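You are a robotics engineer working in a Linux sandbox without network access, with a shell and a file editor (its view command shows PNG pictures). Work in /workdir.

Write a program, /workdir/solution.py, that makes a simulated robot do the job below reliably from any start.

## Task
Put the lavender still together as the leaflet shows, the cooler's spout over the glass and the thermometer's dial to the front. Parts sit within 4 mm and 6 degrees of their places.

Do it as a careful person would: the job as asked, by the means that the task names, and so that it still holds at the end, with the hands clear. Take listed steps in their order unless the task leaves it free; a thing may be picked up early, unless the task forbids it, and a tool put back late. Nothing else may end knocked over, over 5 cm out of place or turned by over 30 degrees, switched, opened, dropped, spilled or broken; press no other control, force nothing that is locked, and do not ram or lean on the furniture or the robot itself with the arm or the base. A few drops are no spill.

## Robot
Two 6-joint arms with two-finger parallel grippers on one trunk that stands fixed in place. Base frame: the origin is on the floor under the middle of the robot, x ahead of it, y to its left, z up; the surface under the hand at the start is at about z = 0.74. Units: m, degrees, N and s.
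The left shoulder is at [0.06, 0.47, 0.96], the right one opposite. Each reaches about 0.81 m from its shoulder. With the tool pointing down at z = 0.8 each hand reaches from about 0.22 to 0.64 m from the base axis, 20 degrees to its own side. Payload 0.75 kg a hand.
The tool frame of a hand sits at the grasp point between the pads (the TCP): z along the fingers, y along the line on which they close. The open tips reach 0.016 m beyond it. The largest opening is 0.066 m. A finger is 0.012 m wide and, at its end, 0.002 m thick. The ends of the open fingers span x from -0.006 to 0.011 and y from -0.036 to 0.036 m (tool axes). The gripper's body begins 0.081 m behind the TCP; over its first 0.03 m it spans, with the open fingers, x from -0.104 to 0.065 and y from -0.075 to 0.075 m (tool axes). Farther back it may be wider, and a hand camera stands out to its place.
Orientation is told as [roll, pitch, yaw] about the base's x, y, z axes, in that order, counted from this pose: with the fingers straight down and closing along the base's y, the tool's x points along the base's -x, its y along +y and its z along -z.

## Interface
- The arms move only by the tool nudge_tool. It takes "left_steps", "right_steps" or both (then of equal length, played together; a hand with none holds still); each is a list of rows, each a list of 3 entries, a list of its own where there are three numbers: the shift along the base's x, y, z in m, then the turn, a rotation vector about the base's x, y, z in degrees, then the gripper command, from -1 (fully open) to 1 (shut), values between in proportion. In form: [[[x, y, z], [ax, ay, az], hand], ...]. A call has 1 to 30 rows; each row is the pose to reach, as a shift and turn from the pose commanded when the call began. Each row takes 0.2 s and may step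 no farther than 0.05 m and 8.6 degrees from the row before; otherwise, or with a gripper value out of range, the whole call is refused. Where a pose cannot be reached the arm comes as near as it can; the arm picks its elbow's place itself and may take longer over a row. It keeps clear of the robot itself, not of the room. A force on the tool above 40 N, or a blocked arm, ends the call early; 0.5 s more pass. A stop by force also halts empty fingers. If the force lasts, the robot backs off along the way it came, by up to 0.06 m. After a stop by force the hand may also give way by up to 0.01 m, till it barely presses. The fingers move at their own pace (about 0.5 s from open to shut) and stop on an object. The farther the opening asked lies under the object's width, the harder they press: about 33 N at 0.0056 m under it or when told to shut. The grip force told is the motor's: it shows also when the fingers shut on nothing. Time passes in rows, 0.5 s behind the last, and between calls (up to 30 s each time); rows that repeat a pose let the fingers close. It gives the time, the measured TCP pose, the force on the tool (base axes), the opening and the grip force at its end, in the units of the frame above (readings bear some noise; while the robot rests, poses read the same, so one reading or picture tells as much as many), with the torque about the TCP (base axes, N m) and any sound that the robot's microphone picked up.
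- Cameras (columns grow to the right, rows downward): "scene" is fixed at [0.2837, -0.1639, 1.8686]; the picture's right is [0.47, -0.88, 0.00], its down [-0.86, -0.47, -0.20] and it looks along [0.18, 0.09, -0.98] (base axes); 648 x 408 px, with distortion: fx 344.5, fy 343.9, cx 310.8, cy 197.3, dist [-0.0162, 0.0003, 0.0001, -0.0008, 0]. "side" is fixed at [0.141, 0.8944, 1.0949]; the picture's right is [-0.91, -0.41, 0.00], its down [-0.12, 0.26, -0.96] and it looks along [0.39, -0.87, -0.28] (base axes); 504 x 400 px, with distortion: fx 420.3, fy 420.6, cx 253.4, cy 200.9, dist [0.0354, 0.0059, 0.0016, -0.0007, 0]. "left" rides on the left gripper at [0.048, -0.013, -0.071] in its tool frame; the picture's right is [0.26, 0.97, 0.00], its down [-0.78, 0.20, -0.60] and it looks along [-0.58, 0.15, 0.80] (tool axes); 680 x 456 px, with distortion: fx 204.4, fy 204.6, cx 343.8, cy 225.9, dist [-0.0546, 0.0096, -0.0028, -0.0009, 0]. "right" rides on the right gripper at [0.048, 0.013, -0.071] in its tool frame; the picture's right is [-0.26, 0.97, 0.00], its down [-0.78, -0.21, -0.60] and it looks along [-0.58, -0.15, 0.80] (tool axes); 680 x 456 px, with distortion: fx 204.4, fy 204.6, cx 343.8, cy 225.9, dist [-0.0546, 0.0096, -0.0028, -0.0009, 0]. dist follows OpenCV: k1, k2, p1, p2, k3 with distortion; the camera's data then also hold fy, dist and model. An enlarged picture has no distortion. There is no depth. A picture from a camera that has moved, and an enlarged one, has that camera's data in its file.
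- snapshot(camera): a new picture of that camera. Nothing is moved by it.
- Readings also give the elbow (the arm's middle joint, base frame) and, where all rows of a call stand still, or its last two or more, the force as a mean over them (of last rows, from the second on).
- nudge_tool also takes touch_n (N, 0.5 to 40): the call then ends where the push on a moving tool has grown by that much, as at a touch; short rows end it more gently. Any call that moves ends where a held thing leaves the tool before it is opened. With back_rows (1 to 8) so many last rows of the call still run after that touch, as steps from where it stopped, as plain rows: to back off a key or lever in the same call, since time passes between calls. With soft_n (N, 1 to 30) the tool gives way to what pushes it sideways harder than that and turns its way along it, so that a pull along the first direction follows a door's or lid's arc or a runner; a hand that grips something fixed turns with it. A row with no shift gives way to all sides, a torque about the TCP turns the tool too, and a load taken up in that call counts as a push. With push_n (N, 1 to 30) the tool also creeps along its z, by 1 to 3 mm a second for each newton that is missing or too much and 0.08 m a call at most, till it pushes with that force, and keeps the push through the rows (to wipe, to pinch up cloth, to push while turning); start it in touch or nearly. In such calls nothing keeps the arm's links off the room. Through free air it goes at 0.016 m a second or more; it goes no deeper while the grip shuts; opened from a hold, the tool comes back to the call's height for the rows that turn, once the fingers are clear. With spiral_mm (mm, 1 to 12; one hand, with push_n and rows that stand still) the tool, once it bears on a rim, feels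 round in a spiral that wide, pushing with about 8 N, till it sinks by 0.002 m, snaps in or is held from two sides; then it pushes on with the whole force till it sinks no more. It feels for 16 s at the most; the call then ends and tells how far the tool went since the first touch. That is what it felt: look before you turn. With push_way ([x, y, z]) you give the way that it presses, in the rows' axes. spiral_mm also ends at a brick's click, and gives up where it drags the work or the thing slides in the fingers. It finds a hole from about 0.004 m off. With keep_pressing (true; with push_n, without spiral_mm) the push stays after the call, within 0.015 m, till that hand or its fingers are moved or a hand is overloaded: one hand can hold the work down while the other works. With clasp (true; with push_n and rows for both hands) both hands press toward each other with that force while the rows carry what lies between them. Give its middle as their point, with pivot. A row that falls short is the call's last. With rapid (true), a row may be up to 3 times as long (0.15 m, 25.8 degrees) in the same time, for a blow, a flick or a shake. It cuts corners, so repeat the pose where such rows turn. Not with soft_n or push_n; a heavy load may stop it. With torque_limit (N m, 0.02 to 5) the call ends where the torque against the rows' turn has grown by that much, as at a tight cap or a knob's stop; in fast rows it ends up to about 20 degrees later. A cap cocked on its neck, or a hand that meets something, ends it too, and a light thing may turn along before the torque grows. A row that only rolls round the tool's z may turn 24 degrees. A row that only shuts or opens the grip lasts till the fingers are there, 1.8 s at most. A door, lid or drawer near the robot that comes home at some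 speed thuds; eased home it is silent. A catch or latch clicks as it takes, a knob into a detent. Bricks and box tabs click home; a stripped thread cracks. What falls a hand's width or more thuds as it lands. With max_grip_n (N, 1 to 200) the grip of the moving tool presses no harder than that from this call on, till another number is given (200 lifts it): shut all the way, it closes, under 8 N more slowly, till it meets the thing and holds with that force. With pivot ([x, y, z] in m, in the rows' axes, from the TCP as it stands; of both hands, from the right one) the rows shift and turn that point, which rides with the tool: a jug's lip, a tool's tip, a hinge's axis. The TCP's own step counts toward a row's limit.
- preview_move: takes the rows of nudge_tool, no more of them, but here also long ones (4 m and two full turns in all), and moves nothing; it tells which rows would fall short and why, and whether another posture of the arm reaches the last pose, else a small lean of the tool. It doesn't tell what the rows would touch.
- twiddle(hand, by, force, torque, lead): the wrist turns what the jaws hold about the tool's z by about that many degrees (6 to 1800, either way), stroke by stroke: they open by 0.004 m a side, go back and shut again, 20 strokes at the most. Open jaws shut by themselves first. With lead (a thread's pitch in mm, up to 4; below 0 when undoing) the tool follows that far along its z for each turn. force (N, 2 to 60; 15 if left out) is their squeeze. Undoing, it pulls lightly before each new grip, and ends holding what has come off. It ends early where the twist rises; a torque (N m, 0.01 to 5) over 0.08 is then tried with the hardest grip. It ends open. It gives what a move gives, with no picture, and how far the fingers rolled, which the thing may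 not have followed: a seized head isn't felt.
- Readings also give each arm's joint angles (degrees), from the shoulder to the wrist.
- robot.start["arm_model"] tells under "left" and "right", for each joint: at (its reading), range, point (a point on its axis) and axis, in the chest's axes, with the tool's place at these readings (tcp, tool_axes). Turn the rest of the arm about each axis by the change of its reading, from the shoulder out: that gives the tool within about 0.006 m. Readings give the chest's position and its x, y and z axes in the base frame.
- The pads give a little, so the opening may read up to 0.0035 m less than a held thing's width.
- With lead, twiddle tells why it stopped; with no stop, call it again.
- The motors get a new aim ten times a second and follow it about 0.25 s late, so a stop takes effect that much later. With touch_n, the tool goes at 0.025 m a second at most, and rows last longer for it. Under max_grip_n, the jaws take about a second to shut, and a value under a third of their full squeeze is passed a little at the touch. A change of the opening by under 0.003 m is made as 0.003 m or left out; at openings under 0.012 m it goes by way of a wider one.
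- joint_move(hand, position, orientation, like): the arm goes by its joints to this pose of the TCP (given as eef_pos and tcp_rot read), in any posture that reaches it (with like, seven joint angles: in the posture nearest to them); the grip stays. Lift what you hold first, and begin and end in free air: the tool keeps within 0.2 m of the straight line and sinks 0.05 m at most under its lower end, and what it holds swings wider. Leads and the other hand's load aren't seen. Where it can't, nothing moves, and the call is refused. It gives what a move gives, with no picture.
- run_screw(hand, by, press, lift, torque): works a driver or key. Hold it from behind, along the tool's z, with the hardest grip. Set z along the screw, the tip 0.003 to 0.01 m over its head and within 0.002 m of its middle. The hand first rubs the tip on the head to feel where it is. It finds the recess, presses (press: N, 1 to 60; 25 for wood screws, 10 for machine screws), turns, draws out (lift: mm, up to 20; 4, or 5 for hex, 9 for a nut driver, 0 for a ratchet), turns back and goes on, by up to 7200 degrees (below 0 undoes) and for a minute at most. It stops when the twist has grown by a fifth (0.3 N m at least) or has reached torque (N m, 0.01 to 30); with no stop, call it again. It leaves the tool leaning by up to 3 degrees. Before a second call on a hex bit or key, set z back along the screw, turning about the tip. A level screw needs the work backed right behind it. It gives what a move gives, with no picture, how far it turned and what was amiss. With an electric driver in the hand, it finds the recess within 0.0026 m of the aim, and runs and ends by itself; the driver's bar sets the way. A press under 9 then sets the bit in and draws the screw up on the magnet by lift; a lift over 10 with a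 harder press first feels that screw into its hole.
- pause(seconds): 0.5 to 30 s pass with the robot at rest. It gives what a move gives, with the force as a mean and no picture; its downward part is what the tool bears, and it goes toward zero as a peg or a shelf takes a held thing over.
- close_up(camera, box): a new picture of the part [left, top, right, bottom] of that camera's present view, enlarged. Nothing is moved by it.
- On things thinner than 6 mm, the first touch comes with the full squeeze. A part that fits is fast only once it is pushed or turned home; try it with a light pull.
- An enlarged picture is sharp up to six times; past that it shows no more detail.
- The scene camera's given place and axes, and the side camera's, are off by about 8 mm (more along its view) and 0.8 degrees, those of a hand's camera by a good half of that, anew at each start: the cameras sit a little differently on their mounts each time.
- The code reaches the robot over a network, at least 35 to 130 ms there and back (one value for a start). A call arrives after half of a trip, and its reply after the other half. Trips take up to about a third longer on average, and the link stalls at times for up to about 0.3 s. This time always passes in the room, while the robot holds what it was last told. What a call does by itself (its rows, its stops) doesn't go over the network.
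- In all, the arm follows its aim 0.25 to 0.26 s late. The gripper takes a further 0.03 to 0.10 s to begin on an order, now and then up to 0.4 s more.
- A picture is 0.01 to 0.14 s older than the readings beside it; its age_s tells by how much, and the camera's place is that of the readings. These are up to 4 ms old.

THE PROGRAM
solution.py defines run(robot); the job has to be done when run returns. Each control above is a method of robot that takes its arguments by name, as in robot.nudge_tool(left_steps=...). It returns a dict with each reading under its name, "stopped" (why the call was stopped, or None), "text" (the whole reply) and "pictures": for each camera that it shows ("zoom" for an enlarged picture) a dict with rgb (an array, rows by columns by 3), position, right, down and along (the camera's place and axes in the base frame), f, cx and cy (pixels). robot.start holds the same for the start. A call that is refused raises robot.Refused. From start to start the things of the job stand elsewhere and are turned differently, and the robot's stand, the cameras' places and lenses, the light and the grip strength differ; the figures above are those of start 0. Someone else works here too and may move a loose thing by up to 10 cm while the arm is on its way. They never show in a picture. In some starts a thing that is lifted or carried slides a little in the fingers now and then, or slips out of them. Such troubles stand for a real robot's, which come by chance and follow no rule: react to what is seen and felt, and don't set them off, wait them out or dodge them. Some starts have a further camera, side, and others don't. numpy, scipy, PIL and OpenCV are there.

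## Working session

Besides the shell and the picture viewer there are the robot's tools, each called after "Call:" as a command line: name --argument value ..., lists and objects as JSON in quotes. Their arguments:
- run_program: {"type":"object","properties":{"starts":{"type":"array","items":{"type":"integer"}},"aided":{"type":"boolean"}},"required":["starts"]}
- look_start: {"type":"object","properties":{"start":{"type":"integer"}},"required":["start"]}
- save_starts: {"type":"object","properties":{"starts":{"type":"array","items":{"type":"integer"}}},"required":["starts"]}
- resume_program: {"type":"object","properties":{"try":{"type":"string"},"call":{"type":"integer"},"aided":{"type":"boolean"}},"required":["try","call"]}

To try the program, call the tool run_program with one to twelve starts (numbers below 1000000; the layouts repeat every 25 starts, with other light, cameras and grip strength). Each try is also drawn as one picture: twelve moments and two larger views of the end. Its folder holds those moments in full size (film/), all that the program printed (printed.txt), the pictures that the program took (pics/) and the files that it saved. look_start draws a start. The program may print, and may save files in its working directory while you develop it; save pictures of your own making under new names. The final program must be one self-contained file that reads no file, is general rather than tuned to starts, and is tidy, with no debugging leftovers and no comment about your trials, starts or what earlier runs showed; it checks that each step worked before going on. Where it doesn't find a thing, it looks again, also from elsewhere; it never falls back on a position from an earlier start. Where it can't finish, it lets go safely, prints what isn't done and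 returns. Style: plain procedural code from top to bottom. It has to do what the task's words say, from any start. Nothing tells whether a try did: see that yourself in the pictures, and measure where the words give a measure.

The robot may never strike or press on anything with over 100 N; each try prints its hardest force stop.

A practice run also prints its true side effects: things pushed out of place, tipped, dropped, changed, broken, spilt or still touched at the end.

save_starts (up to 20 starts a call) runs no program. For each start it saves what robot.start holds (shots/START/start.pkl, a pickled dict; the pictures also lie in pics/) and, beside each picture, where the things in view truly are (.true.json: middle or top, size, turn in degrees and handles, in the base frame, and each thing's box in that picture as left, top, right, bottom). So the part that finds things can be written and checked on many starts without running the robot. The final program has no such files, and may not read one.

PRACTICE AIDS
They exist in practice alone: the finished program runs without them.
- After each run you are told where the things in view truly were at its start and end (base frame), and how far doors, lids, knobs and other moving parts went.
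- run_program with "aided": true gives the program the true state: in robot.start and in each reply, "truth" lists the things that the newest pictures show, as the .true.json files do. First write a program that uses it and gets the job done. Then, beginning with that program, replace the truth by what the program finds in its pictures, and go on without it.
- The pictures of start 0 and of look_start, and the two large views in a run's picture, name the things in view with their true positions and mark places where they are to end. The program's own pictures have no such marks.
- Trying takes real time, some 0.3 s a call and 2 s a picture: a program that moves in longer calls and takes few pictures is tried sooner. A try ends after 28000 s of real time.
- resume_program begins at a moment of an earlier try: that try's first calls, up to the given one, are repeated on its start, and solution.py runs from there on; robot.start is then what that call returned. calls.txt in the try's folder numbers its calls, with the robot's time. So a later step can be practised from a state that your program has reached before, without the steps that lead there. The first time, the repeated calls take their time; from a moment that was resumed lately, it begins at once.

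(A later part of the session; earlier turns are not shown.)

```bash
cd /workdir; cat src/80_handle.py src/85_job.py src/90_run.py
```

```text
# ---------------------------------------------------------------- taking and placing

# Each part in the leaflet's order: what it stands on, where on that (mm), and the lifts (mm) from which it goes in
# and at which it is clear of all.
STEPS = {
    "burner": ("board", (18, 85, 16), 10, 25),
    "glass": ("board", (-44, -85, 16), 10, 25),
    "stove": ("board", (18, 85, 16), 10, 58),
    "pedestal": ("board", (18, -85, 16), 10, 25),
    "pot": ("stove", (0, 0, 50), 12, 28),
    "bucket": ("pedestal", (0, 0, 69), 11, 28),
    "column": ("pot", (0, 0, 80), 12, 28),
    "coil": ("bucket", (0, 0, 10), 10, 90),
    "sieve": ("column", (0, 0, 9), 45, 58),
    "dome": ("column", (0, 0, 42), 12, 42),
    "pipe": ("dome", (0, 0, -14.6), 15, 30),
    "dial": ("pipe", (0, 0, 93.6), 24, 38),
}
BACK = 0.05
ASIDES = [(0, 0), (0, 0), (1.5, 0), (-0.75, 1.3), (-0.75, -1.3)]
SHOVED, SLID, SETTLED = spread((6, 6, 0), (0, 0, 5)), spread((5, 1, 5), (3, 8, 3)), spread(2.5, 3)


def seat_of(job, name):
    """Where a part belongs, going by where the part under it stands."""
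    support, place, entry, clear = STEPS[name]
    belief = job["belief"]
    pose = frame(apply(pose_of(belief, support), np.array(place) * MM), pose_of(belief, "board")[:3, :3])
    if name == "pipe":
        head, tail = apply(pose_of(belief, "dome"), (0, 0, 0.0857)), apply(pose_of(belief, "coil"), (0, 0, 0.105))
        axes = about("z", np.arctan2(tail[0] - head[0], head[1] - tail[1]))
        pose = frame((*(head + tail)[:2] / 2, pose[2, 3]), axes) @ frame((0, 0.085, 0))
    return Stop(pose, support, entry, clear)


def stack_under(name):
    """The parts that bear this one, down to the board."""
    support = STEPS[name][0]
    return [] if support == "board" else [support] + stack_under(support)


def burden_of(job, name):
    """The seated parts that this one bears, from the bottom up."""
    return [other for other in STEPS if other in job["done"] and name in stack_under(other)]


def place_on_board(name):
    return np.sum([STEPS[part][1] for part in [name] + stack_under(name)], 0) * MM


def drift_of(job, name):
    """How far (mm) to draw a part aside within its socket, so that the small errors of a stack do not add up."""
    way = apply(pose_of(job["belief"], "board"), place_on_board(name)) - seat_of(job, name).pose[:3, 3]
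    return np.clip(0.6 * way[:2] / MM, -0.8, 0.8)


def feet_of(name):
    """The points of a part that have to find their seat."""
    return np.array({"pipe": [(0, 0, 92), (0, -170, 18)], "dial": [(0, 0, 20)]}.get(name, [(0, 0, 0)])) * MM


def is_seated(job, name):
    error = inverse(seat_of(job, name).pose) @ pose_of(job["belief"], name)
    marks = np.r_[feet_of(name), [np.array(GRIPS[name][0].centre) * MM]]
    miss = apply(error, marks) - marks
    yaw = 0 if name in ROUND + ("coil",) else wrap(yaw_of(error), 2 * np.pi / ALIKE_TURNS.get(name, 1))
    return np.linalg.norm(miss[:, :2], axis=1).max() < 0.0035 and np.abs(miss[:, 2]).max() < 0.003 \
        and error[2, 2] > np.cos(4.5 * DEG) and abs(yaw) < 4.5 * DEG


def tool_of(job, hand):
    return pose_of(job["belief"], hand + " tool")


def over_seat(job, name):
    return name in STEPS and np.linalg.norm((pose_of(job["belief"], name) - seat_of(job, name).pose)[:2, 3]) < 0.03


def pictures_at(job, hand, name):
    """Pictures of a part by this hand's camera and, over its seat, also by the other hand's from the side."""
    pictures = [look(job, hand, but=name)]
    if over_seat(job, name):
        around = surroundings(job["belief"], [name], 0.025)
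        height = max((pose_of(job["belief"], name) - seat_of(job, name).pose)[2, 3], 0) + 0.03
        pictures.append(look(job, other_hand(hand), np.r_[around, around - UP * height], name))
    return pictures


def look_at(job, hand, name, slack):
    """Finds a part again that may have moved by about slack, or by far more."""
    if not any(refind(job, pictures_at(job, hand, name), name, wider * slack) for wider in (1, 2.5)):
        if not job["held"][hand]:
            forget(job, name)
        raise Mishap(f"the {name} is not where it should be")


def take(job, name, move):
    """Grips and lifts a part, unless it turns out to stand too far from where the move expects it; tells which."""
    hand = move.hand
    park(job, other_hand(hand))
    job["opening"][hand] = move.grip.opening * MM
    tool = move.start.pose @ move.grasp
    travel(job, hand, joints_to_reach(job["belief"], hand, shifted(tool, way_out(tool) * BACK)))
    check_neighbours(job, name)
    for back in (0.028, 0, 0):
        look_at(job, hand, name, SHOVED if name not in job["touched"] else np.maximum(SHOVED, SETTLED))
        if (np.abs(pose_of(job["belief"], name) - move.start.pose)[:3] > (0.15, 0.15, 0.15, 0.015)).any():
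            return False
        tool = pose_of(job["belief"], name) @ move.grasp
        goal = shifted(tool, way_out(tool) * back)
        if np.linalg.norm(goal[:3, 3] - tool_of(job, hand)[:3, 3]) > 0.006:
            glide(job, hand, goal)
        settle(job, hand, goal, [PAD], 0.002 if back else 0.001, 0.004 if back else 0.0013)
    job["touched"].add(name)
    set_opening(job, hand, 0)
    if not -min(0.005, 0.7 * move.grip.width * MM) < job["belief"]["width"][hand] - move.grip.width * MM < 0.004:
        raise Mishap(f"the fingers did not close on the {name}")
    job["on rest"] = [other for other in job["on rest"] if other != name]
    belief = fastened(job["belief"], name, hand + " tool")
    job["belief"] = loosened(belief, name, spread(1, 1.5), tool_of(job, hand) @ frame(PAD))
    job["held"][hand], job["load"][hand] = name, sum(WEIGHTS[part] for part in with_load(belief, name))
    job["move"], job["grip width"] = move, belief["width"][hand]
    glide(job, hand, shifted(tool_of(job, hand), UP * move.start.clear * MM))
    look_at(job, hand, name, SLID)
    return True


def tool_for(job, name, stop, lift):
    """The tool's pose that holds the part this many millimetres over its stop, as things are now believed to stand."""
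    pose = stop.pose
    if stop.support:
        seat = pose_of(job["belief"], "rest") @ ON_REST[name] if stop.support == "rest" else seat_of(job, name).pose
        pose = seat @ frame(axes=about("z", np.round(yaw_of(inverse(seat) @ pose) / (10 * DEG)) * 10 * DEG))
    return shifted(pose, np.r_[stop.aside, lift] * MM) @ inverse(job["belief"]["value"][name])


def bring_to(job, hand, name, stop, lift, sideways, upright):
    feet, goal = apply(job["belief"]["value"][name], feet_of(name)), tool_for(job, name, stop, lift)
    aside, above = miss_of(job, hand, goal, feet)
    if max(aside, abs(above)) > 0.005:
        glide(job, hand, goal)
    settle(job, hand, goal, feet, sideways, upright)


def lower(job, hand, name, stop):
    """Lowers the held part from just over its stop; tells whether it went all the way down."""
    feet = apply(job["belief"]["value"][name], feet_of(name))
    if stop.support not in (None, "rest"):
        stop = stop._replace(aside=stop.aside + drift_of(job, name))
    for lift in np.linspace(stop.entry, -1.5, 2 + stop.entry // 20)[1:]:
        glide(job, hand, tool_for(job, name, stop, lift), 0.004)
        if miss_of(job, hand, tool_for(job, name, stop, lift), feet)[1] > 0.007:
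            break
    else:
        settle(job, hand, tool_for(job, name, stop, -1), feet, 0.003, 0.002, 2)
    refind(job, pictures_at(job, hand, name), name, SLID)
    feet = apply(job["belief"]["value"][name], feet_of(name))
    return miss_of(job, hand, tool_for(job, name, stop, 0), feet)[1] < 0.0025


def back_off(job, hand):
    """Draws the open hand away by its way out or, where that is not clear, more along its own axis."""
    tool, room = tool_of(job, hand), room_without(job, None)
    ways = BACK * unit(way_out(tool) - np.array([[0], [1], [10]]) * tool[:3, 2])
    tools = shifted(tool, ways[:, None] * np.array([[0.4], [0.7], [1]]))
    gap = gaps(room, balls_at(tools, hand_balls(hand, job["opening"][hand]))).min((1, 2))
    glide(job, hand, tools[np.minimum(gap, -0.002).argmax(), -1])


def let_go(job, hand, opening):
    name = job["held"][hand]
    if name:
        job["belief"] = loosened(fastened(job["belief"], name, None), name, spread(0.7, (0.7, 0.7, 3)))
    job["held"][hand], job["load"][hand] = None, 0
    set_opening(job, hand, opening)
    job["trim"][hand] = np.zeros(6)
    back_off(job, hand)


def has_swung(job, name, move):
    """Whether a held part has turned so far in the fingers that the move's plan no longer holds."""
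    return np.linalg.norm(turn_of((job["belief"]["value"][name] @ move.grasp)[:3, :3])) > 12 * DEG


def can_put(job, name, move, stop):
    """Whether the hand has the reach and the room to leave a part at a stop, as it now lies in the fingers."""
    tools, widths = tool_for(job, name, stop, 0)[None], (move.grip.opening * MM, move.grip.width * MM)
    return np.isfinite(station_cost(job, move.hand, room_without(job, name), tools, *widths, stop.clear * MM)[0])


def carry_over(job, name, move, stop):
    if has_swung(job, name, move) and not can_put(job, name, move, stop):
        raise Mishap(f"the {name} has swung too far in the fingers")
    travel(job, move.hand, joints_to_reach(job["belief"], move.hand, tool_for(job, name, stop, stop.clear + 5)))


def put(job, name, move, stop):
    hand = move.hand
    carry_over(job, name, move, stop)
    for aside in ASIDES:
        stop = stop._replace(aside=aside)
        look_at(job, hand, name, SLID)
        if has_swung(job, name, move):
            carry_over(job, name, move, stop)
        bring_to(job, hand, name, stop, stop.clear, 0.002, 0.004)
        for _ in range(2):
            look_at(job, hand, name, SLID)
            bring_to(job, hand, name, stop, stop.entry, 0.0008 if stop.support else 0.003, 0.002)
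        if lower(job, hand, name, stop):
            let_go(job, hand, move.grip.opening * MM)
            look_at(job, hand, name, SETTLED)
            return
        job["trim"][hand] = np.zeros(6)
        glide(job, hand, shifted(tool_of(job, hand), UP * stop.clear * MM))
        if stop.support:
            job["belief"] = loosened(job["belief"], stop.support, spread((1, 1, 0.3), 0.2))
    raise Mishap(f"the {name} does not go down")


def set_down(job, hand):
    """Lowers the held part, wherever it is, till it stands on something, and lets go of it."""
    name, start = job["held"][hand], tool_of(job, hand)
    for depth in np.arange(0.008, start[2, 3] - TABLE, 0.008):
        glide(job, hand, shifted(start, -UP * depth))
        if tool_of(job, hand)[2, 3] > start[2, 3] - depth + 0.006:
            break
    let_go(job, hand, job["move"].grip.opening * MM)
    forget(job, name)


# ---------------------------------------------------------------- the job

STAGE = frame((-0.165, -0.06, 0))
COMFORTABLE = 2.5
MOST_MOVES = 12
CHECKED_AFTER = {"pot": ("stove",), "bucket": ("bucket",), "column": ("pot",), "dome": ("stove", "pot", "bucket")}
RESTING_AREAS = [(np.arange(0.4, 0.61, 0.04), side * np.arange(0.24, 0.45, 0.04)) for side in (-1, 1)] \
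    + [(np.arange(0.31, 0.36, 0.02), np.arange(-0.1, 0.11, 0.04))]


def on_table(name, pose):
    return Stop(pose, None, 8, 14 if name == "rest" else 35)


def standing(job, name):
    """The stop at which a part is now."""
    stop = on_table(name, pose_of(job["belief"], name))
    if name in job["on rest"]:
        return stop._replace(support="rest", entry=STEPS[name][2])
    return stop._replace(clear=max(stop.clear, STEPS[name][3])) if over_seat(job, name) else stop


def best_move(job, name, goal):
    """The best move of a thing to a stop that has a clear way, or None."""
    for move in moves_between(job, name, standing(job, name), goal)[:15]:
        ends = [joints_to_reach(job["belief"], move.hand, shifted(stop.pose, UP * stop.clear * MM) @ move.grasp)
                for stop in (move.start, move.goal)]
        if best_way(job, move.hand, *ends, name, move.grasp) is not None:
            return move
    return None


def resting_places(job, name):
    """Stops at which a part may be put down to be taken anew: free spots of the table, or its seat, turned."""
    room, seat = room_without(job, name), seat_of(job, name)
    yaws = frame(axes=about("z", np.arange(0, 360, 40) * DEG))
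    attitudes = [] if name in ("pipe", "dial") else [frame()] if name in ROUND else list(yaws)
    if not is_upright(job["belief"], name):
        attitudes += [yaw @ attitude for attitude in resting_attitudes(name) for yaw in yaws
                      if attitude[2, 2] > -0.9 and (name != "dial" or abs(attitude[2, 0]) > 0.9)]
    stops = [seat._replace(pose=seat.pose @ yaw) for yaw in yaws[1:] if name == "dial"]
    for area in RESTING_AREAS:
        spots = np.array([(x, y, TABLE) for x, y in product(*area)])
        free = room[0].query(spots + UP * 0.02)[0].clip(0, 0.12) - 0.1 * np.linalg.norm(spots - spots.mean(0), axis=1)
        poses = [shifted(attitude, spots[free.argmax()]) for attitude in attitudes]
        stops += [on_table(name, pose) for pose in poses
                  if room[0].query(apply(pose, CLOUDS[name][::5]))[0].min() > 0.015]
    return stops


def next_move(job, name):
    """A move to the part's seat, or else the first of the moves that get it there by way of the table."""
    direct = best_move(job, name, seat_of(job, name))
    if direct and direct.cost < COMFORTABLE:
        return direct
    stops = [standing(job, name)] + resting_places(job, name) + [seat_of(job, name)]
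    hops = np.full((len(stops), len(stops)), np.inf)
    for _, _, _, alike, costs in grasp_costs(job, name, stops):
        costs = costs.reshape(len(stops), alike, -1).min(1)
        hops = np.minimum(hops, [0.8 + (row + costs).min(1) for row in costs])
    hops[0, -1] = 0.8 + direct.cost if direct else np.inf
    hops[:, 1:-1] += [5 * (stop.pose[2, 2] < 0.9) for stop in stops[1:-1]]
    to_go = np.r_[np.full(len(stops) - 1, np.inf), 0]
    for _ in range(3):
        to_go[1:] = np.minimum(to_go, (hops + to_go).min(1))[1:]
    total = hops[0] + to_go
    moves = (best_move(job, name, stops[k]) for k in np.argsort(total)[:6] if np.isfinite(total[k]))
    return next((move for move in moves if move), None)


def carry_out(job, name, move):
    if move is None:
        raise Mishap(f"there is no way to move the {name}")
    if take(job, name, move):
        put(job, name, move, move.goal)


def rest_is_at(job, pose):
    return np.abs(pose_of(job["belief"], "rest") - pose)[:3, 3].max() < 0.02


def set_aside(job, name):
    """Takes a seated part off again, to get at what is under it."""
    moves = [best_move(job, name, stop) for stop in resting_places(job, name)]
    carry_out(job, name, min(filter(None, moves), key=lambda move: move.cost, default=None))
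    if not over_seat(job, name):
        job["done"].remove(name)


def advance(job, name):
    """Makes the next move that brings a part nearer to its seat."""
    if burden_of(job, name) and not is_seated(job, name):
        return set_aside(job, burden_of(job, name)[-1])
    stage = pose_of(job["belief"], "board") @ STAGE
    if name == "dial" and name in job["on rest"] and not rest_is_at(job, stage):
        move = best_move(job, "rest", on_table("rest", stage))
        if move:
            job["rest's place"] = move.start.pose if "rest" not in job["touched"] else job["rest's place"]
            return carry_out(job, "rest", move)
    if name in ("bucket", "coil") and is_upright(job["belief"], name) and not over_seat(job, name):
        read_turn(job, name)
    if not is_seated(job, name):
        carry_out(job, name, next_move(job, name))
    if is_seated(job, name):
        job["done"].append(name)
        for other in CHECKED_AFTER.get(name, ()):
            read_turn(job, other)
            if not is_seated(job, other):
                job["done"].remove(other)


def put_away(job, name, move):
    """Puts a held part back where it was taken or, if it has swung too far for that, on a free spot."""
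    stops = [move.start] + resting_places(job, name) if name in STEPS and has_swung(job, name, move) else []
    put(job, name, move, next((stop for stop in stops if can_put(job, name, move, stop)), move.start))
    if not is_upright(job["belief"], name):
        forget(job, name)


def free_hands(job):
    """After a mishap, puts away what a hand holds and takes both hands out of the way."""
    for hand in HANDS:
        if job["held"][hand]:
            try:
                put_away(job, job["held"][hand], job["move"])
            except Mishap:
                if job["held"][hand]:
                    set_down(job, hand)
        elif not is_parked(job, hand):
            let_go(job, hand, max(job["opening"][hand], min(job["belief"]["width"][hand] + 0.02, FULL_OPENING)))
        park(job, hand)


def parts_left(job):
    return [name for name in STEPS if name not in job["done"]]


def rest_is_astray(job):
    return "rest" in job["touched"] and ("rest" in missing(job) or not rest_is_at(job, job["rest's place"]))


def get_ready(job):
    for hand in HANDS:
        jump(job, hand, parked_joints(hand))
    search_from_above(job)
    for hand in HANDS[::-1]:
        get_to_know(job, hand)


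def assemble(job):
    """Goes on with the still from wherever it stands, till it is done or something goes wrong."""
    while parts_left(job) and job["moves"].count(parts_left(job)[0]) < MOST_MOVES:
        name = parts_left(job)[0]
        take_stock(job, list(STEPS)[:1 + max(map(list(STEPS).index, job["done"] + [name]))])
        job["moves"].append(name)
        advance(job, name)
        if not parts_left(job):
            look_over(job)


def put_rest_back(job):
    for _ in range(3):
        if rest_is_astray(job):
            if "rest" in missing(job):
                take_stock(job, ["rest"])
            carry_out(job, "rest", best_move(job, "rest", on_table("rest", job["rest's place"])))


def persist(job, step, tries):
    """Takes a step; after a mishap, frees the hands and takes it again."""
    for _ in range(tries):
        try:
            if job["upset"]:
                free_hands(job)
                look_over(job)
            job["upset"] = False
            return step(job)
        except (Mishap, job["robot"].Refused) as mishap:
            print("Mishap:", mishap)
            job["upset"] = True


def run(robot):
    lenses = robot.start["pictures"]
    job = {"robot": robot, "lenses": lenses, "colours": {}, "belief": first_belief(lenses["scene"]), "leaflet": 0.7,
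           "trim": dict.fromkeys(HANDS, np.zeros(6)), "load": dict.fromkeys(HANDS, 0),
           "opening": dict.fromkeys(HANDS, FULL_OPENING), "held": dict.fromkeys(HANDS),
           "on rest": list(ON_REST), "touched": set(), "doubted": set(), "done": [], "moves": [], "upset": False}
    take_in(job, robot.start)
    job["command"] = dict(job["belief"]["joints"])
    for step, tries in ((get_ready, 2), (assemble, 12), (put_rest_back, 3), (stand_clear, 3)):
        persist(job, step, tries)
    left = parts_left(job) + ["rest"] * rest_is_astray(job)
    print("Not in place: " + ", ".join(left) if left else "The still is put together.")
```

```bash
cd /workdir; cat src/00_head.py src/10_shapes.py src/30_match.py
```

```text
from collections import namedtuple
from itertools import product

import cv2
import numpy as np
from scipy.spatial import ConvexHull, cKDTree
from scipy.spatial.transform import Rotation

MM = 0.001
DEG = np.pi / 180
TABLE = 0.74


# ---------------------------------------------------------------- geometry

def turn(vector):
    return Rotation.from_rotvec(vector).as_matrix()


def turn_of(matrix):
    return Rotation.from_matrix(matrix).as_rotvec()


def about(axis, angle):
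    """Rotation matrices about the axis "x", "y" or "z"."""
    k = "xyz".index(axis)
    i, j = (k + 1) % 3, (k + 2) % 3
    axes = np.zeros(np.shape(angle) + (3, 3))
    axes[..., k, k] = 1
    axes[..., i, i] = axes[..., j, j] = np.cos(angle)
    axes[..., j, i], axes[..., i, j] = np.sin(angle), -np.sin(angle)
    return axes


def frame(position=(0, 0, 0), axes=np.eye(3)):
    pose = np.zeros(np.broadcast_shapes(np.shape(position)[:-1], np.shape(axes)[:-2]) + (4, 4))
    pose[..., :3, :3], pose[..., :3, 3], pose[..., 3, 3] = axes, position, 1
    return pose


def inverse(pose):
    axes = np.swapaxes(pose[..., :3, :3], -1, -2)
    return frame(-(axes @ pose[..., :3, 3:])[..., 0], axes)


def apply(pose, points):
    origin = pose[..., None, :3, 3] if pose.ndim > 2 else pose[:3, 3]
    return np.asarray(points) @ np.swapaxes(pose[..., :3, :3], -1, -2) + origin


def unit(vectors):
    return vectors / np.maximum(np.linalg.norm(vectors, axis=-1, keepdims=True), 1e-12)


def wrap(angle, period=2 * np.pi):
    return (angle + period / 2) % period - period / 2


def yaw_of(pose):
    return np.arctan2(pose[..., 1, 0] - pose[..., 0, 1], pose[..., 0, 0] + pose[..., 1, 1])


def moved(pose, change):
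    """The pose after a shift and turn in its own axes."""
    return pose @ frame(change[:3], turn(change[3:]))


def twist_about(pose):
    """Takes a shift and turn in a frame's own axes to a shift and turn about the base origin."""
    twist = np.zeros((6, 6))
    twist[:3, :3] = twist[3:, 3:] = pose[:3, :3]
    twist[:3, 3:] = np.cross(pose[:3, 3], pose[:3, :3].T).T
    return twist

# ---------------------------------------------------------------- the parts (mm, each standing on z = 0)

PAINTS = ["copper", "brass", "wood", "oak", "black", "steel", "lavender", "glass", "blue", "white", "marble", "other"]


def hoop(inner, outer, low, high):
    return [(inner, low), (outer, low), (outer, high), (inner, high), (inner, low)]


def bead(radius, z, thick):
    return [(radius + thick * np.cos(a), z + thick * np.sin(a)) for a in np.arange(9) * np.pi / 4]


def slab(paint, x0, x1, y0, y1, height, bevel):
    rings = [[(x0 + d, y0 + d, z), (x1 - d, y0 + d, z), (x1 - d, y1 - d, z), (x0 + d, y1 - d, z)]
             for d, z in ((bevel, 0), (0, bevel), (0, height - bevel), (bevel, height))]
    return "skin", paint, rings + [[np.mean(rings[-1], 0)] * 4]


SHAPES = {
    "board": [slab("wood", -82, 82, -154.5, 154.5, 15.6, 1.2)]
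    + [("round", "brass", [(r - 4.3, 19.6), (r, 21.7), (r - 2.3, 21.8), (r - 4.3, 19.6)], (x, y, 0))
       for r, x, y in [(52, 18, 85), (30, 18, 85), (33, 18, -85), (27, -44, -85)]],
    "rest": [slab("wood", -25.6, 25.6, -194.5, 59.5, 11.7, 0.8),
             ("round", "wood", [(0, 12), (16, 12), (16, 100), (0, 100)]),
             ("round", "wood", [(0, 12), (16, 12), (16, 26), (0, 26)], (0, -170, 0)),
             ("round", "wood", [(0, 12), (11, 12), (11, 40), (0, 40)], (0, 46, 0))],
    "burner": [("round", "brass", [(0, 0), (23, 0), (24.7, 1.7), (24.8, 22), (24, 24), (8.9, 30), (8.9, 36), (0, 36)]),
               ("round", "white", [(0, 36), (3.9, 36), (3.9, 41), (2.9, 42), (0, 42)])],
    "glass": [("round", "glass", [(0, 0), (21.8, 0), (22, 49.5), (0, 49.5)]), ("round", "blue", bead(21.2, 50.7, 1.2))],
    "stove": [("round", "black", hoop(43.4, 47, 0, 9.8)), ("round", "black", hoop(43.4, 47, 40, 57.8))]
    + [("box", "black", [(43.7, -4.8, 9), (46.5, 4.8, 40.2)], angle) for angle in range(30, 360, 60)],
    "pedestal": [("round", "oak", [(0, 0), (26.5, 0), (28, 1.6), (28, 15.8), (21, 24), (21, 41.8), (28, 50), (28, 72.8),
                                   (26, 75), (0, 75)])],
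    "pot": [("round", "copper", [(0, 0), (37.5, 0), (41, 2.6), (41, 5.2), (47.4, 7.3), (52.7, 16), (56, 29), (53, 46.3),
                                 (49.6, 52.5), (41.9, 62.8), (27.8, 70), (28, 86.8), (27.9, 87.7), (27.2, 88),
                                 (26.6, 87.4), (25.7, 68), (0, 68)])]
    + [("tube", "brass", [(-14, s * 52, 46), (-12.2, s * 66, 54), (-7.4, s * 69, 55.8), (7.4, s * 69, 55.8),
                          (12.2, s * 66, 54), (14, s * 52, 46)], 2.4) for s in (-1, 1)],
    "bucket": [("round", "copper", [(0, 0), (36, 0), (36.3, 3.5), (39.8, 5.5), (43.8, 82), (44.9, 83.7), (43.4, 85),
                                    (42.6, 83.2), (38, 10), (0, 10)]),
               ("round", "brass", bead(41.3, 30, 0.9)),
               ("tube", "brass", [(-39.8, 0, 17.8), (-57.7, 0, 16.3), (-61.6, 0, 13), (-62, 0, 4)], 3.4)],
    "column": [("round", "copper", [(20, 0), (22.6, 0), (23.8, 2.1), (24.4, 6.8), (27.8, 7.6), (27.8, 47), (28.8, 49),
                                    (27.4, 50), (26.7, 49.6), (25.7, 10), (20, 10), (20, 0)]),
               ("round", "brass", bead(28, 20.2, 0.8))],
    "coil": [("round", "copper", hoop(20.2, 26.9, 0, 5.3)),
             ("tube", "copper", [(23.5 * np.sin(a), -23.5 * np.cos(a), 8.2 + 1.649 * a)
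                                 for a in np.arange(81) * np.pi / 8] + [(11, -15.1, 65), (0, 0, 78)], 3.6),
             ("round", "copper", [(0, 80), (3.5, 80), (8.4, 88)]),
             ("round", "brass", [(0, 88), (11.2, 88), (11.2, 105.1), (9.5, 105.1), (8.2, 103), (8, 92), (0, 92)])],
    "sieve": [("round", "steel", [(0, 0), (23.5, 0), (23.5, 28), (0, 28)]),
              ("round", "lavender", [(0, 28), (22, 28), (20, 30), (0, 31)]),
              ("round", "brass", [(0, 30), (3, 30), (3, 47.5), (5.9, 47.6), (5.9, 60.5), (4.9, 61.6), (0, 61.8)])],
    "dome": [("round", "copper", [(0, 0), (22.6, 0), (23.8, 2.1), (24.4, 6.6), (27.8, 7.6), (28.6, 12.6), (38, 22),
                                  (41.8, 34), (37.3, 48.2), (25.3, 58.8), (10.8, 69), (11, 85.7), (9.6, 85.7), (9, 72),
                                  (0, 72)]),
             ("round", "brass", bead(11, 85.1, 0.8))],
    "pipe": [("round", "copper", [(0, 103), (8.9, 103), (8.9, 133.8), (0, 133.8)]),
             ("round", "brass", [(0, 100.3), (10.8, 100.3), (10.8, 103), (0, 103)]),
             ("round", "brass", [(0, 26.5), (10.8, 26.5), (10.8, 29.2), (0, 29.2)], (0, -170, 0)),
             ("tube", "copper", [(0, 0, 118.4), (0, -66, 137.2), (0, -78, 137.3), (0, -88.5, 134.2), (0, -151.7, 107.3),
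                                 (0, -163, 96.4), (0, -169.7, 80.8), (0, -170, 29)], 5.9)],
    "dial": [("disc", "brass", [(0, -6), (15.1, -6), (15.9, -5.1), (15.9, 5.1), (15.1, 6), (0, 6)], (0, 0, 60.8)),
             ("disc", "white", [(0, -6.4), (14, -6.4), (14, -6), (0, -6)], (0, 0, 60.8)),
             ("round", "brass", [(0, 40.3), (5.9, 40.3), (5.9, 45.8), (0, 45.8)]),
             ("round", "steel", [(0, 20), (2, 20), (2, 40.3), (0, 40.3)])],
}

# What the parts weigh (N).
WEIGHTS = {"burner": 0.9, "glass": 0.6, "stove": 0.6, "pedestal": 0.6, "pot": 1.6, "bucket": 1.1, "column": 0.6,
           "coil": 1.0, "sieve": 0.4, "dome": 0.8, "pipe": 0.6, "dial": 0.3, "rest": 1.4}

# A finger's cross sections from the hand to the tip: z, x from, x to, y from, y to (tool axes, hand shut).
FINGER = [(-75, -16.4, 20.8, 6.8, 25.1), (-58.7, -16.2, 20.9, 6.9, 25.2), (-54.4, -23.5, 27.6, 6.5, 24.9),
          (-48.3, -22.8, 29.2, 5.8, 24.3), (-44.4, -21.6, 27.7, 5.6, 24.9), (-38.9, -19.3, 21.2, 4.9, 24.3),
          (15.9, 0.4, 10.0, -0.4, 1.2)]


def finger_shape(side):
    rings = [[(x0, y0, z), (x1, y0, z), (x1, y1, z), (x0, y1, z)] for z, x0, x1, y0, y1 in FINGER]
    rings = np.array(rings + [[np.mean(rings[-1], 0)] * 4])
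    return [("skin", "black", rings if side > 0 else rings[:, ::-1] * (1, -1, 1))]


# ---------------------------------------------------------------- matching outlines to a picture

# Clusters of each paint's colours: share, then mean and spread of log(R/G), log(G/B) and log(G).
COLOURS = {
    "copper": [(0.32, 0.53, 0.75, 4.54, 0.06, 0.17, 0.26), (0.3, 0.6, 1.08, 4.27, 0.07, 0.21, 0.24),
               (0.13, 0.89, 1.21, 3.8, 0.16, 0.25, 0.3), (0.17, 0.38, 0.35, 4.93, 0.1, 0.14, 0.3),
               (0.08, 1.17, 0.75, 3.19, 0.2, 0.25, 0.3)],
    "brass": [(0.38, 0.23, 1.13, 4.74, 0.05, 0.25, 0.28), (0.34, 0.26, 1.54, 4.51, 0.05, 0.21, 0.25),
              (0.24, 0.17, 0.6, 5.1, 0.06, 0.2, 0.28), (0.04, 0.48, 1.28, 3.81, 0.11, 0.27, 0.35)],
    "wood": [(0.52, 0.41, 0.69, 4.27, 0.04, 0.14, 0.25), (0.38, 0.44, 0.96, 4.0, 0.04, 0.16, 0.28),
             (0.1, 0.33, 0.37, 4.49, 0.06, 0.12, 0.26)],
    "oak": [(0.58, 0.25, 0.5, 4.9, 0.04, 0.1, 0.25), (0.42, 0.3, 0.82, 4.47, 0.04, 0.19, 0.27)],
    "black": [(0.69, 0.08, 0.15, 3.04, 0.13, 0.18, 0.38), (0.31, 0.02, 0.01, 3.7, 0.08, 0.09, 0.5)],
    "steel": [(1, 0, 0, 4.9, 0.035, 0.04, 0.3)],
    "lavender": [(0.58, 0.18, -0.52, 4.23, 0.06, 0.15, 0.3), (0.42, 0.28, -0.76, 3.74, 0.08, 0.12, 0.3)],
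    "glass": [(0.75, -0.15, -0.04, 4.82, 0.07, 0.05, 0.3), (0.25, -0.32, -0.1, 4.81, 0.08, 0.05, 0.3)],
    "blue": [(1, -0.4, -0.4, 4.6, 0.2, 0.2, 0.4)],
    "white": [(1, 0.01, 0.01, 5.3, 0.04, 0.04, 0.25)],
    "marble": [(1, 0, 0, 5.2, 0.035, 0.04, 0.32)],
    "other": [(0.8, 0, 0.1, 4.6, 0.5, 0.5, 0.8), (0.2, -0.86, 0.29, 4.54, 0.32, 0.09, 0.3)],
}


def colour_features(rgb):
    logs = np.log(rgb + 10.0)
    return np.stack([logs[..., 0] - logs[..., 1], logs[..., 1] - logs[..., 2], logs[..., 1]], -1)


def colour_table(cast_of_light):
    """How likely each of 64^3 colours is for each paint; the last row is for an unknown background."""
    levels = np.arange(2, 256, 4, dtype=np.float32)
    rgb = np.stack(np.meshgrid(levels, levels, levels, indexing="ij"), -1).reshape(-1, 3)
    clipped = np.clip((rgb.min(1, keepdims=True) - 225) / 25, 0, 1)
    features = colour_features(rgb) - np.r_[cast_of_light, 0] * (1 - clipped)
    table = np.full((len(PAINTS) + 1, len(rgb)), 1e-4, np.float32)
    for row, paint in zip(table, PAINTS):
        for share, *numbers in COLOURS[paint]:
            mean, spread = np.reshape(numbers, (2, 3))
            row += share / spread.prod() * (1 + (((features - mean) / spread) ** 2).sum(1) / 12) ** -7.5
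    table[-1] = sum(share * table[PAINTS.index(paint)] for paint, share in
                    (("marble", 0.5), ("other", 0.4), ("black", 0.1)))
    return table


def colour_cast(picture):
    """The tint of the grey and white surfaces in a picture."""
    rgb = cv2.blur(picture["rgb"], (5, 5))[::3, ::3].reshape(-1, 3)
    features = colour_features(rgb[(rgb.max(1) < 245) & (rgb.min(1) > 90)])[:, :2]
    tint = np.zeros(2)
    for width in (0.25, 0.15, 0.08, 0.05):
        near = features[np.linalg.norm(features - tint, axis=1) < width]
        tint = np.median(near, 0) if len(near) > 50 else tint
    return tint


def colour_index(rgb):
    rgb = np.clip(rgb, 0, 255).astype(np.int32) >> 2
    return rgb[..., 0] << 12 | rgb[..., 1] << 6 | rgb[..., 2]


def prepare(picture, table):
    smooth = cv2.GaussianBlur(picture["rgb"].astype(np.float32), (0, 0), 0.7)
    return dict(picture, smooth=smooth, table=table, maps={})


def paint_map(picture, paint, blur):
    """For each pixel, the chance that it shows this paint rather than another or the background."""
    if (paint, blur) not in picture["maps"]:
        colours = picture["table"][:, colour_index(picture["smooth"])]
        rivals = colours[-1] + 0.25 * (colours[:PAINTS.index("white")].sum(0) - colours[paint]).clip(0)
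        picture["maps"][paint, blur] = cv2.GaussianBlur(colours[paint] / (colours[paint] + rivals), (0, 0), blur)
    return picture["maps"][paint, blur]


def contrast(picture, lines, places, blur):
    """How much more of its paint an outline has inside than outside at each trial (places: points x trials x 2)."""
    places, scores = places.astype(np.float32), 0
    for paint in np.unique(lines["paint"]):
        rows = lines["paint"] == paint
        step = ((1 + blur) * lines["normal"][rows, None]).astype(np.float32)
        within, beyond = (cv2.remap(paint_map(picture, paint, blur), places[rows] + side * step, None,
                                    cv2.INTER_LINEAR, borderMode=cv2.BORDER_REPLICATE) for side in (-1, 1))
        scores += (within - beyond).sum(0)
    return scores / len(places)


def telling_points(lines, count):
    """An even sample of the outline points that have another paint behind them."""
    pick = np.flatnonzero(lines["paint"] != lines["behind"])
    return pick[np.unique(np.linspace(0, len(pick) - 1, count).astype(int))] if len(pick) else pick


def edge_choices(picture, lines, reach):
    """The three likeliest edges across each outline point: their offsets in pixels and their weights."""
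    steps = np.arange(-reach - 3, reach + 4, dtype=float)
    tangent = lines["normal"][:, None, ::-1] * (1, -1)
    places = lines["pixel"][:, None] + steps[:, None] * lines["normal"][:, None]
    colours = sum(cv2.remap(picture["smooth"], (places + shift * tangent).astype(np.float32), None,
                            cv2.INTER_LINEAR, borderMode=cv2.BORDER_REPLICATE) for shift in (-1.5, 0, 1.5)) / 3
    change = colours[:, 2:] - colours[:, :-2]
    grey = change.mean(-1, keepdims=True)
    strength = np.sqrt(grey[..., 0] ** 2 + 2.5 * ((change - grey) ** 2).sum(-1))
    index = colour_index(colours)
    table = picture["table"]
    own = table[lines["paint"][:, None], index]
    other = table[lines["behind"][:, None], index]
    stray = 0.1 * table[PAINTS.index("black")][index] * (lines["behind"] >= 0)[:, None]
    total = own + other + stray + 0.01
    own, other = 0.03 + own / total, 0.03 + (other + stray) / total
    fit = np.maximum(own[:, 1:-5], own[:, :-6]) * np.maximum(other[:, 5:-1], other[:, 6:])
    before, middle, after = strength[:, 1:-3], strength[:, 2:-2], strength[:, 3:-1]
    peak = (middle >= before) & (middle > after) & inside(picture, places[:, 3:-3], 2)
    weight = peak * fit * middle ** 2 / (middle ** 2 + 18.0 ** 2)
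    offset = steps[3:-3] + 0.5 * (before - after) / np.minimum(before + after - 2 * middle, -1e-6)
    best = np.argsort(-weight * np.exp(-0.5 * (steps[3:-3] / reach) ** 2), axis=1)[:, :3]
    return np.take_along_axis(offset, best, 1).clip(-reach, reach), np.take_along_axis(weight, best, 1)


def assign(offsets, weights, expected, width):
    """For each point, the edge offset that it most likely belongs to, and how far that is to be trusted."""
    chance = weights * np.exp(-0.5 * ((offsets - expected[:, None]) / width[:, None]) ** 2)
    total = chance.sum(1)
    return (chance * offsets).sum(1) / np.maximum(total, 1e-30), total / (total + 0.12)


def wrenches(lines):
    """How many pixels each point moves outward per unit of a shift and of a turn about the base origin."""
    return np.c_[lines["push"], np.cross(lines["point"], lines["push"])]


def flow_of(picture, lines, changes):
    """A sample of the outline points, each with its way through the picture per unit of each change."""
    pick, camera = telling_points(lines, 250), lines["camera"]
    twists = (lines["twists"] @ changes)[lines["body"][pick]]
    lines = {key: lines[key][pick] for key in ("point", "normal", "paint", "pixel")}
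    shifts = twists[:, :3] + np.cross(twists[:, 3:], lines["point"][:, :, None], axis=1)
    local = apply(inverse(camera), lines["point"])[:, None] + 1e-3 * shifts.transpose(0, 2, 1) @ camera[:3, :3]
    return dict(lines, flow=(project(picture, local) - lines["pixel"][:, None]) / 1e-3)


def rough_match(views, changes):
    """Searches for the mix of these changes (each one standard deviation) that best fits the pictures' colours."""
    views = [(picture, flow_of(picture, lines, changes)) for picture, lines in views
             if len(telling_points(lines, 250)) >= 8]
    count, random = changes.shape[1], np.random.default_rng(0)
    elite, root = np.zeros((1, count)), np.eye(count) * 1.3
    for stage, tries in enumerate((2500, 800, 600, 500, 400) if views else ()):
        trials = elite[random.integers(len(elite), size=tries)] + random.standard_normal((tries, count)) @ root
        trials[:len(elite)] = elite
        costs = 0.0025 * (trials ** 2).sum(1)
        for picture, lines in views:
            size = np.sqrt((lines["flow"] ** 2).sum((1, 2)).mean())
            blur = float(np.clip(np.round(size * 0.25 / 1.7 ** stage), 1, 6))
            costs -= contrast(picture, lines, lines["pixel"][:, None] + trials @ lines["flow"], blur) / len(views)
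        elite = trials[np.argsort(costs)[:25]]
        values, axes = np.linalg.eigh(np.cov(elite.T).reshape(count, count) * 0.5 + root.T @ root * 0.03)
        root = (axes * np.sqrt(values)).T
    return elite[0]
```

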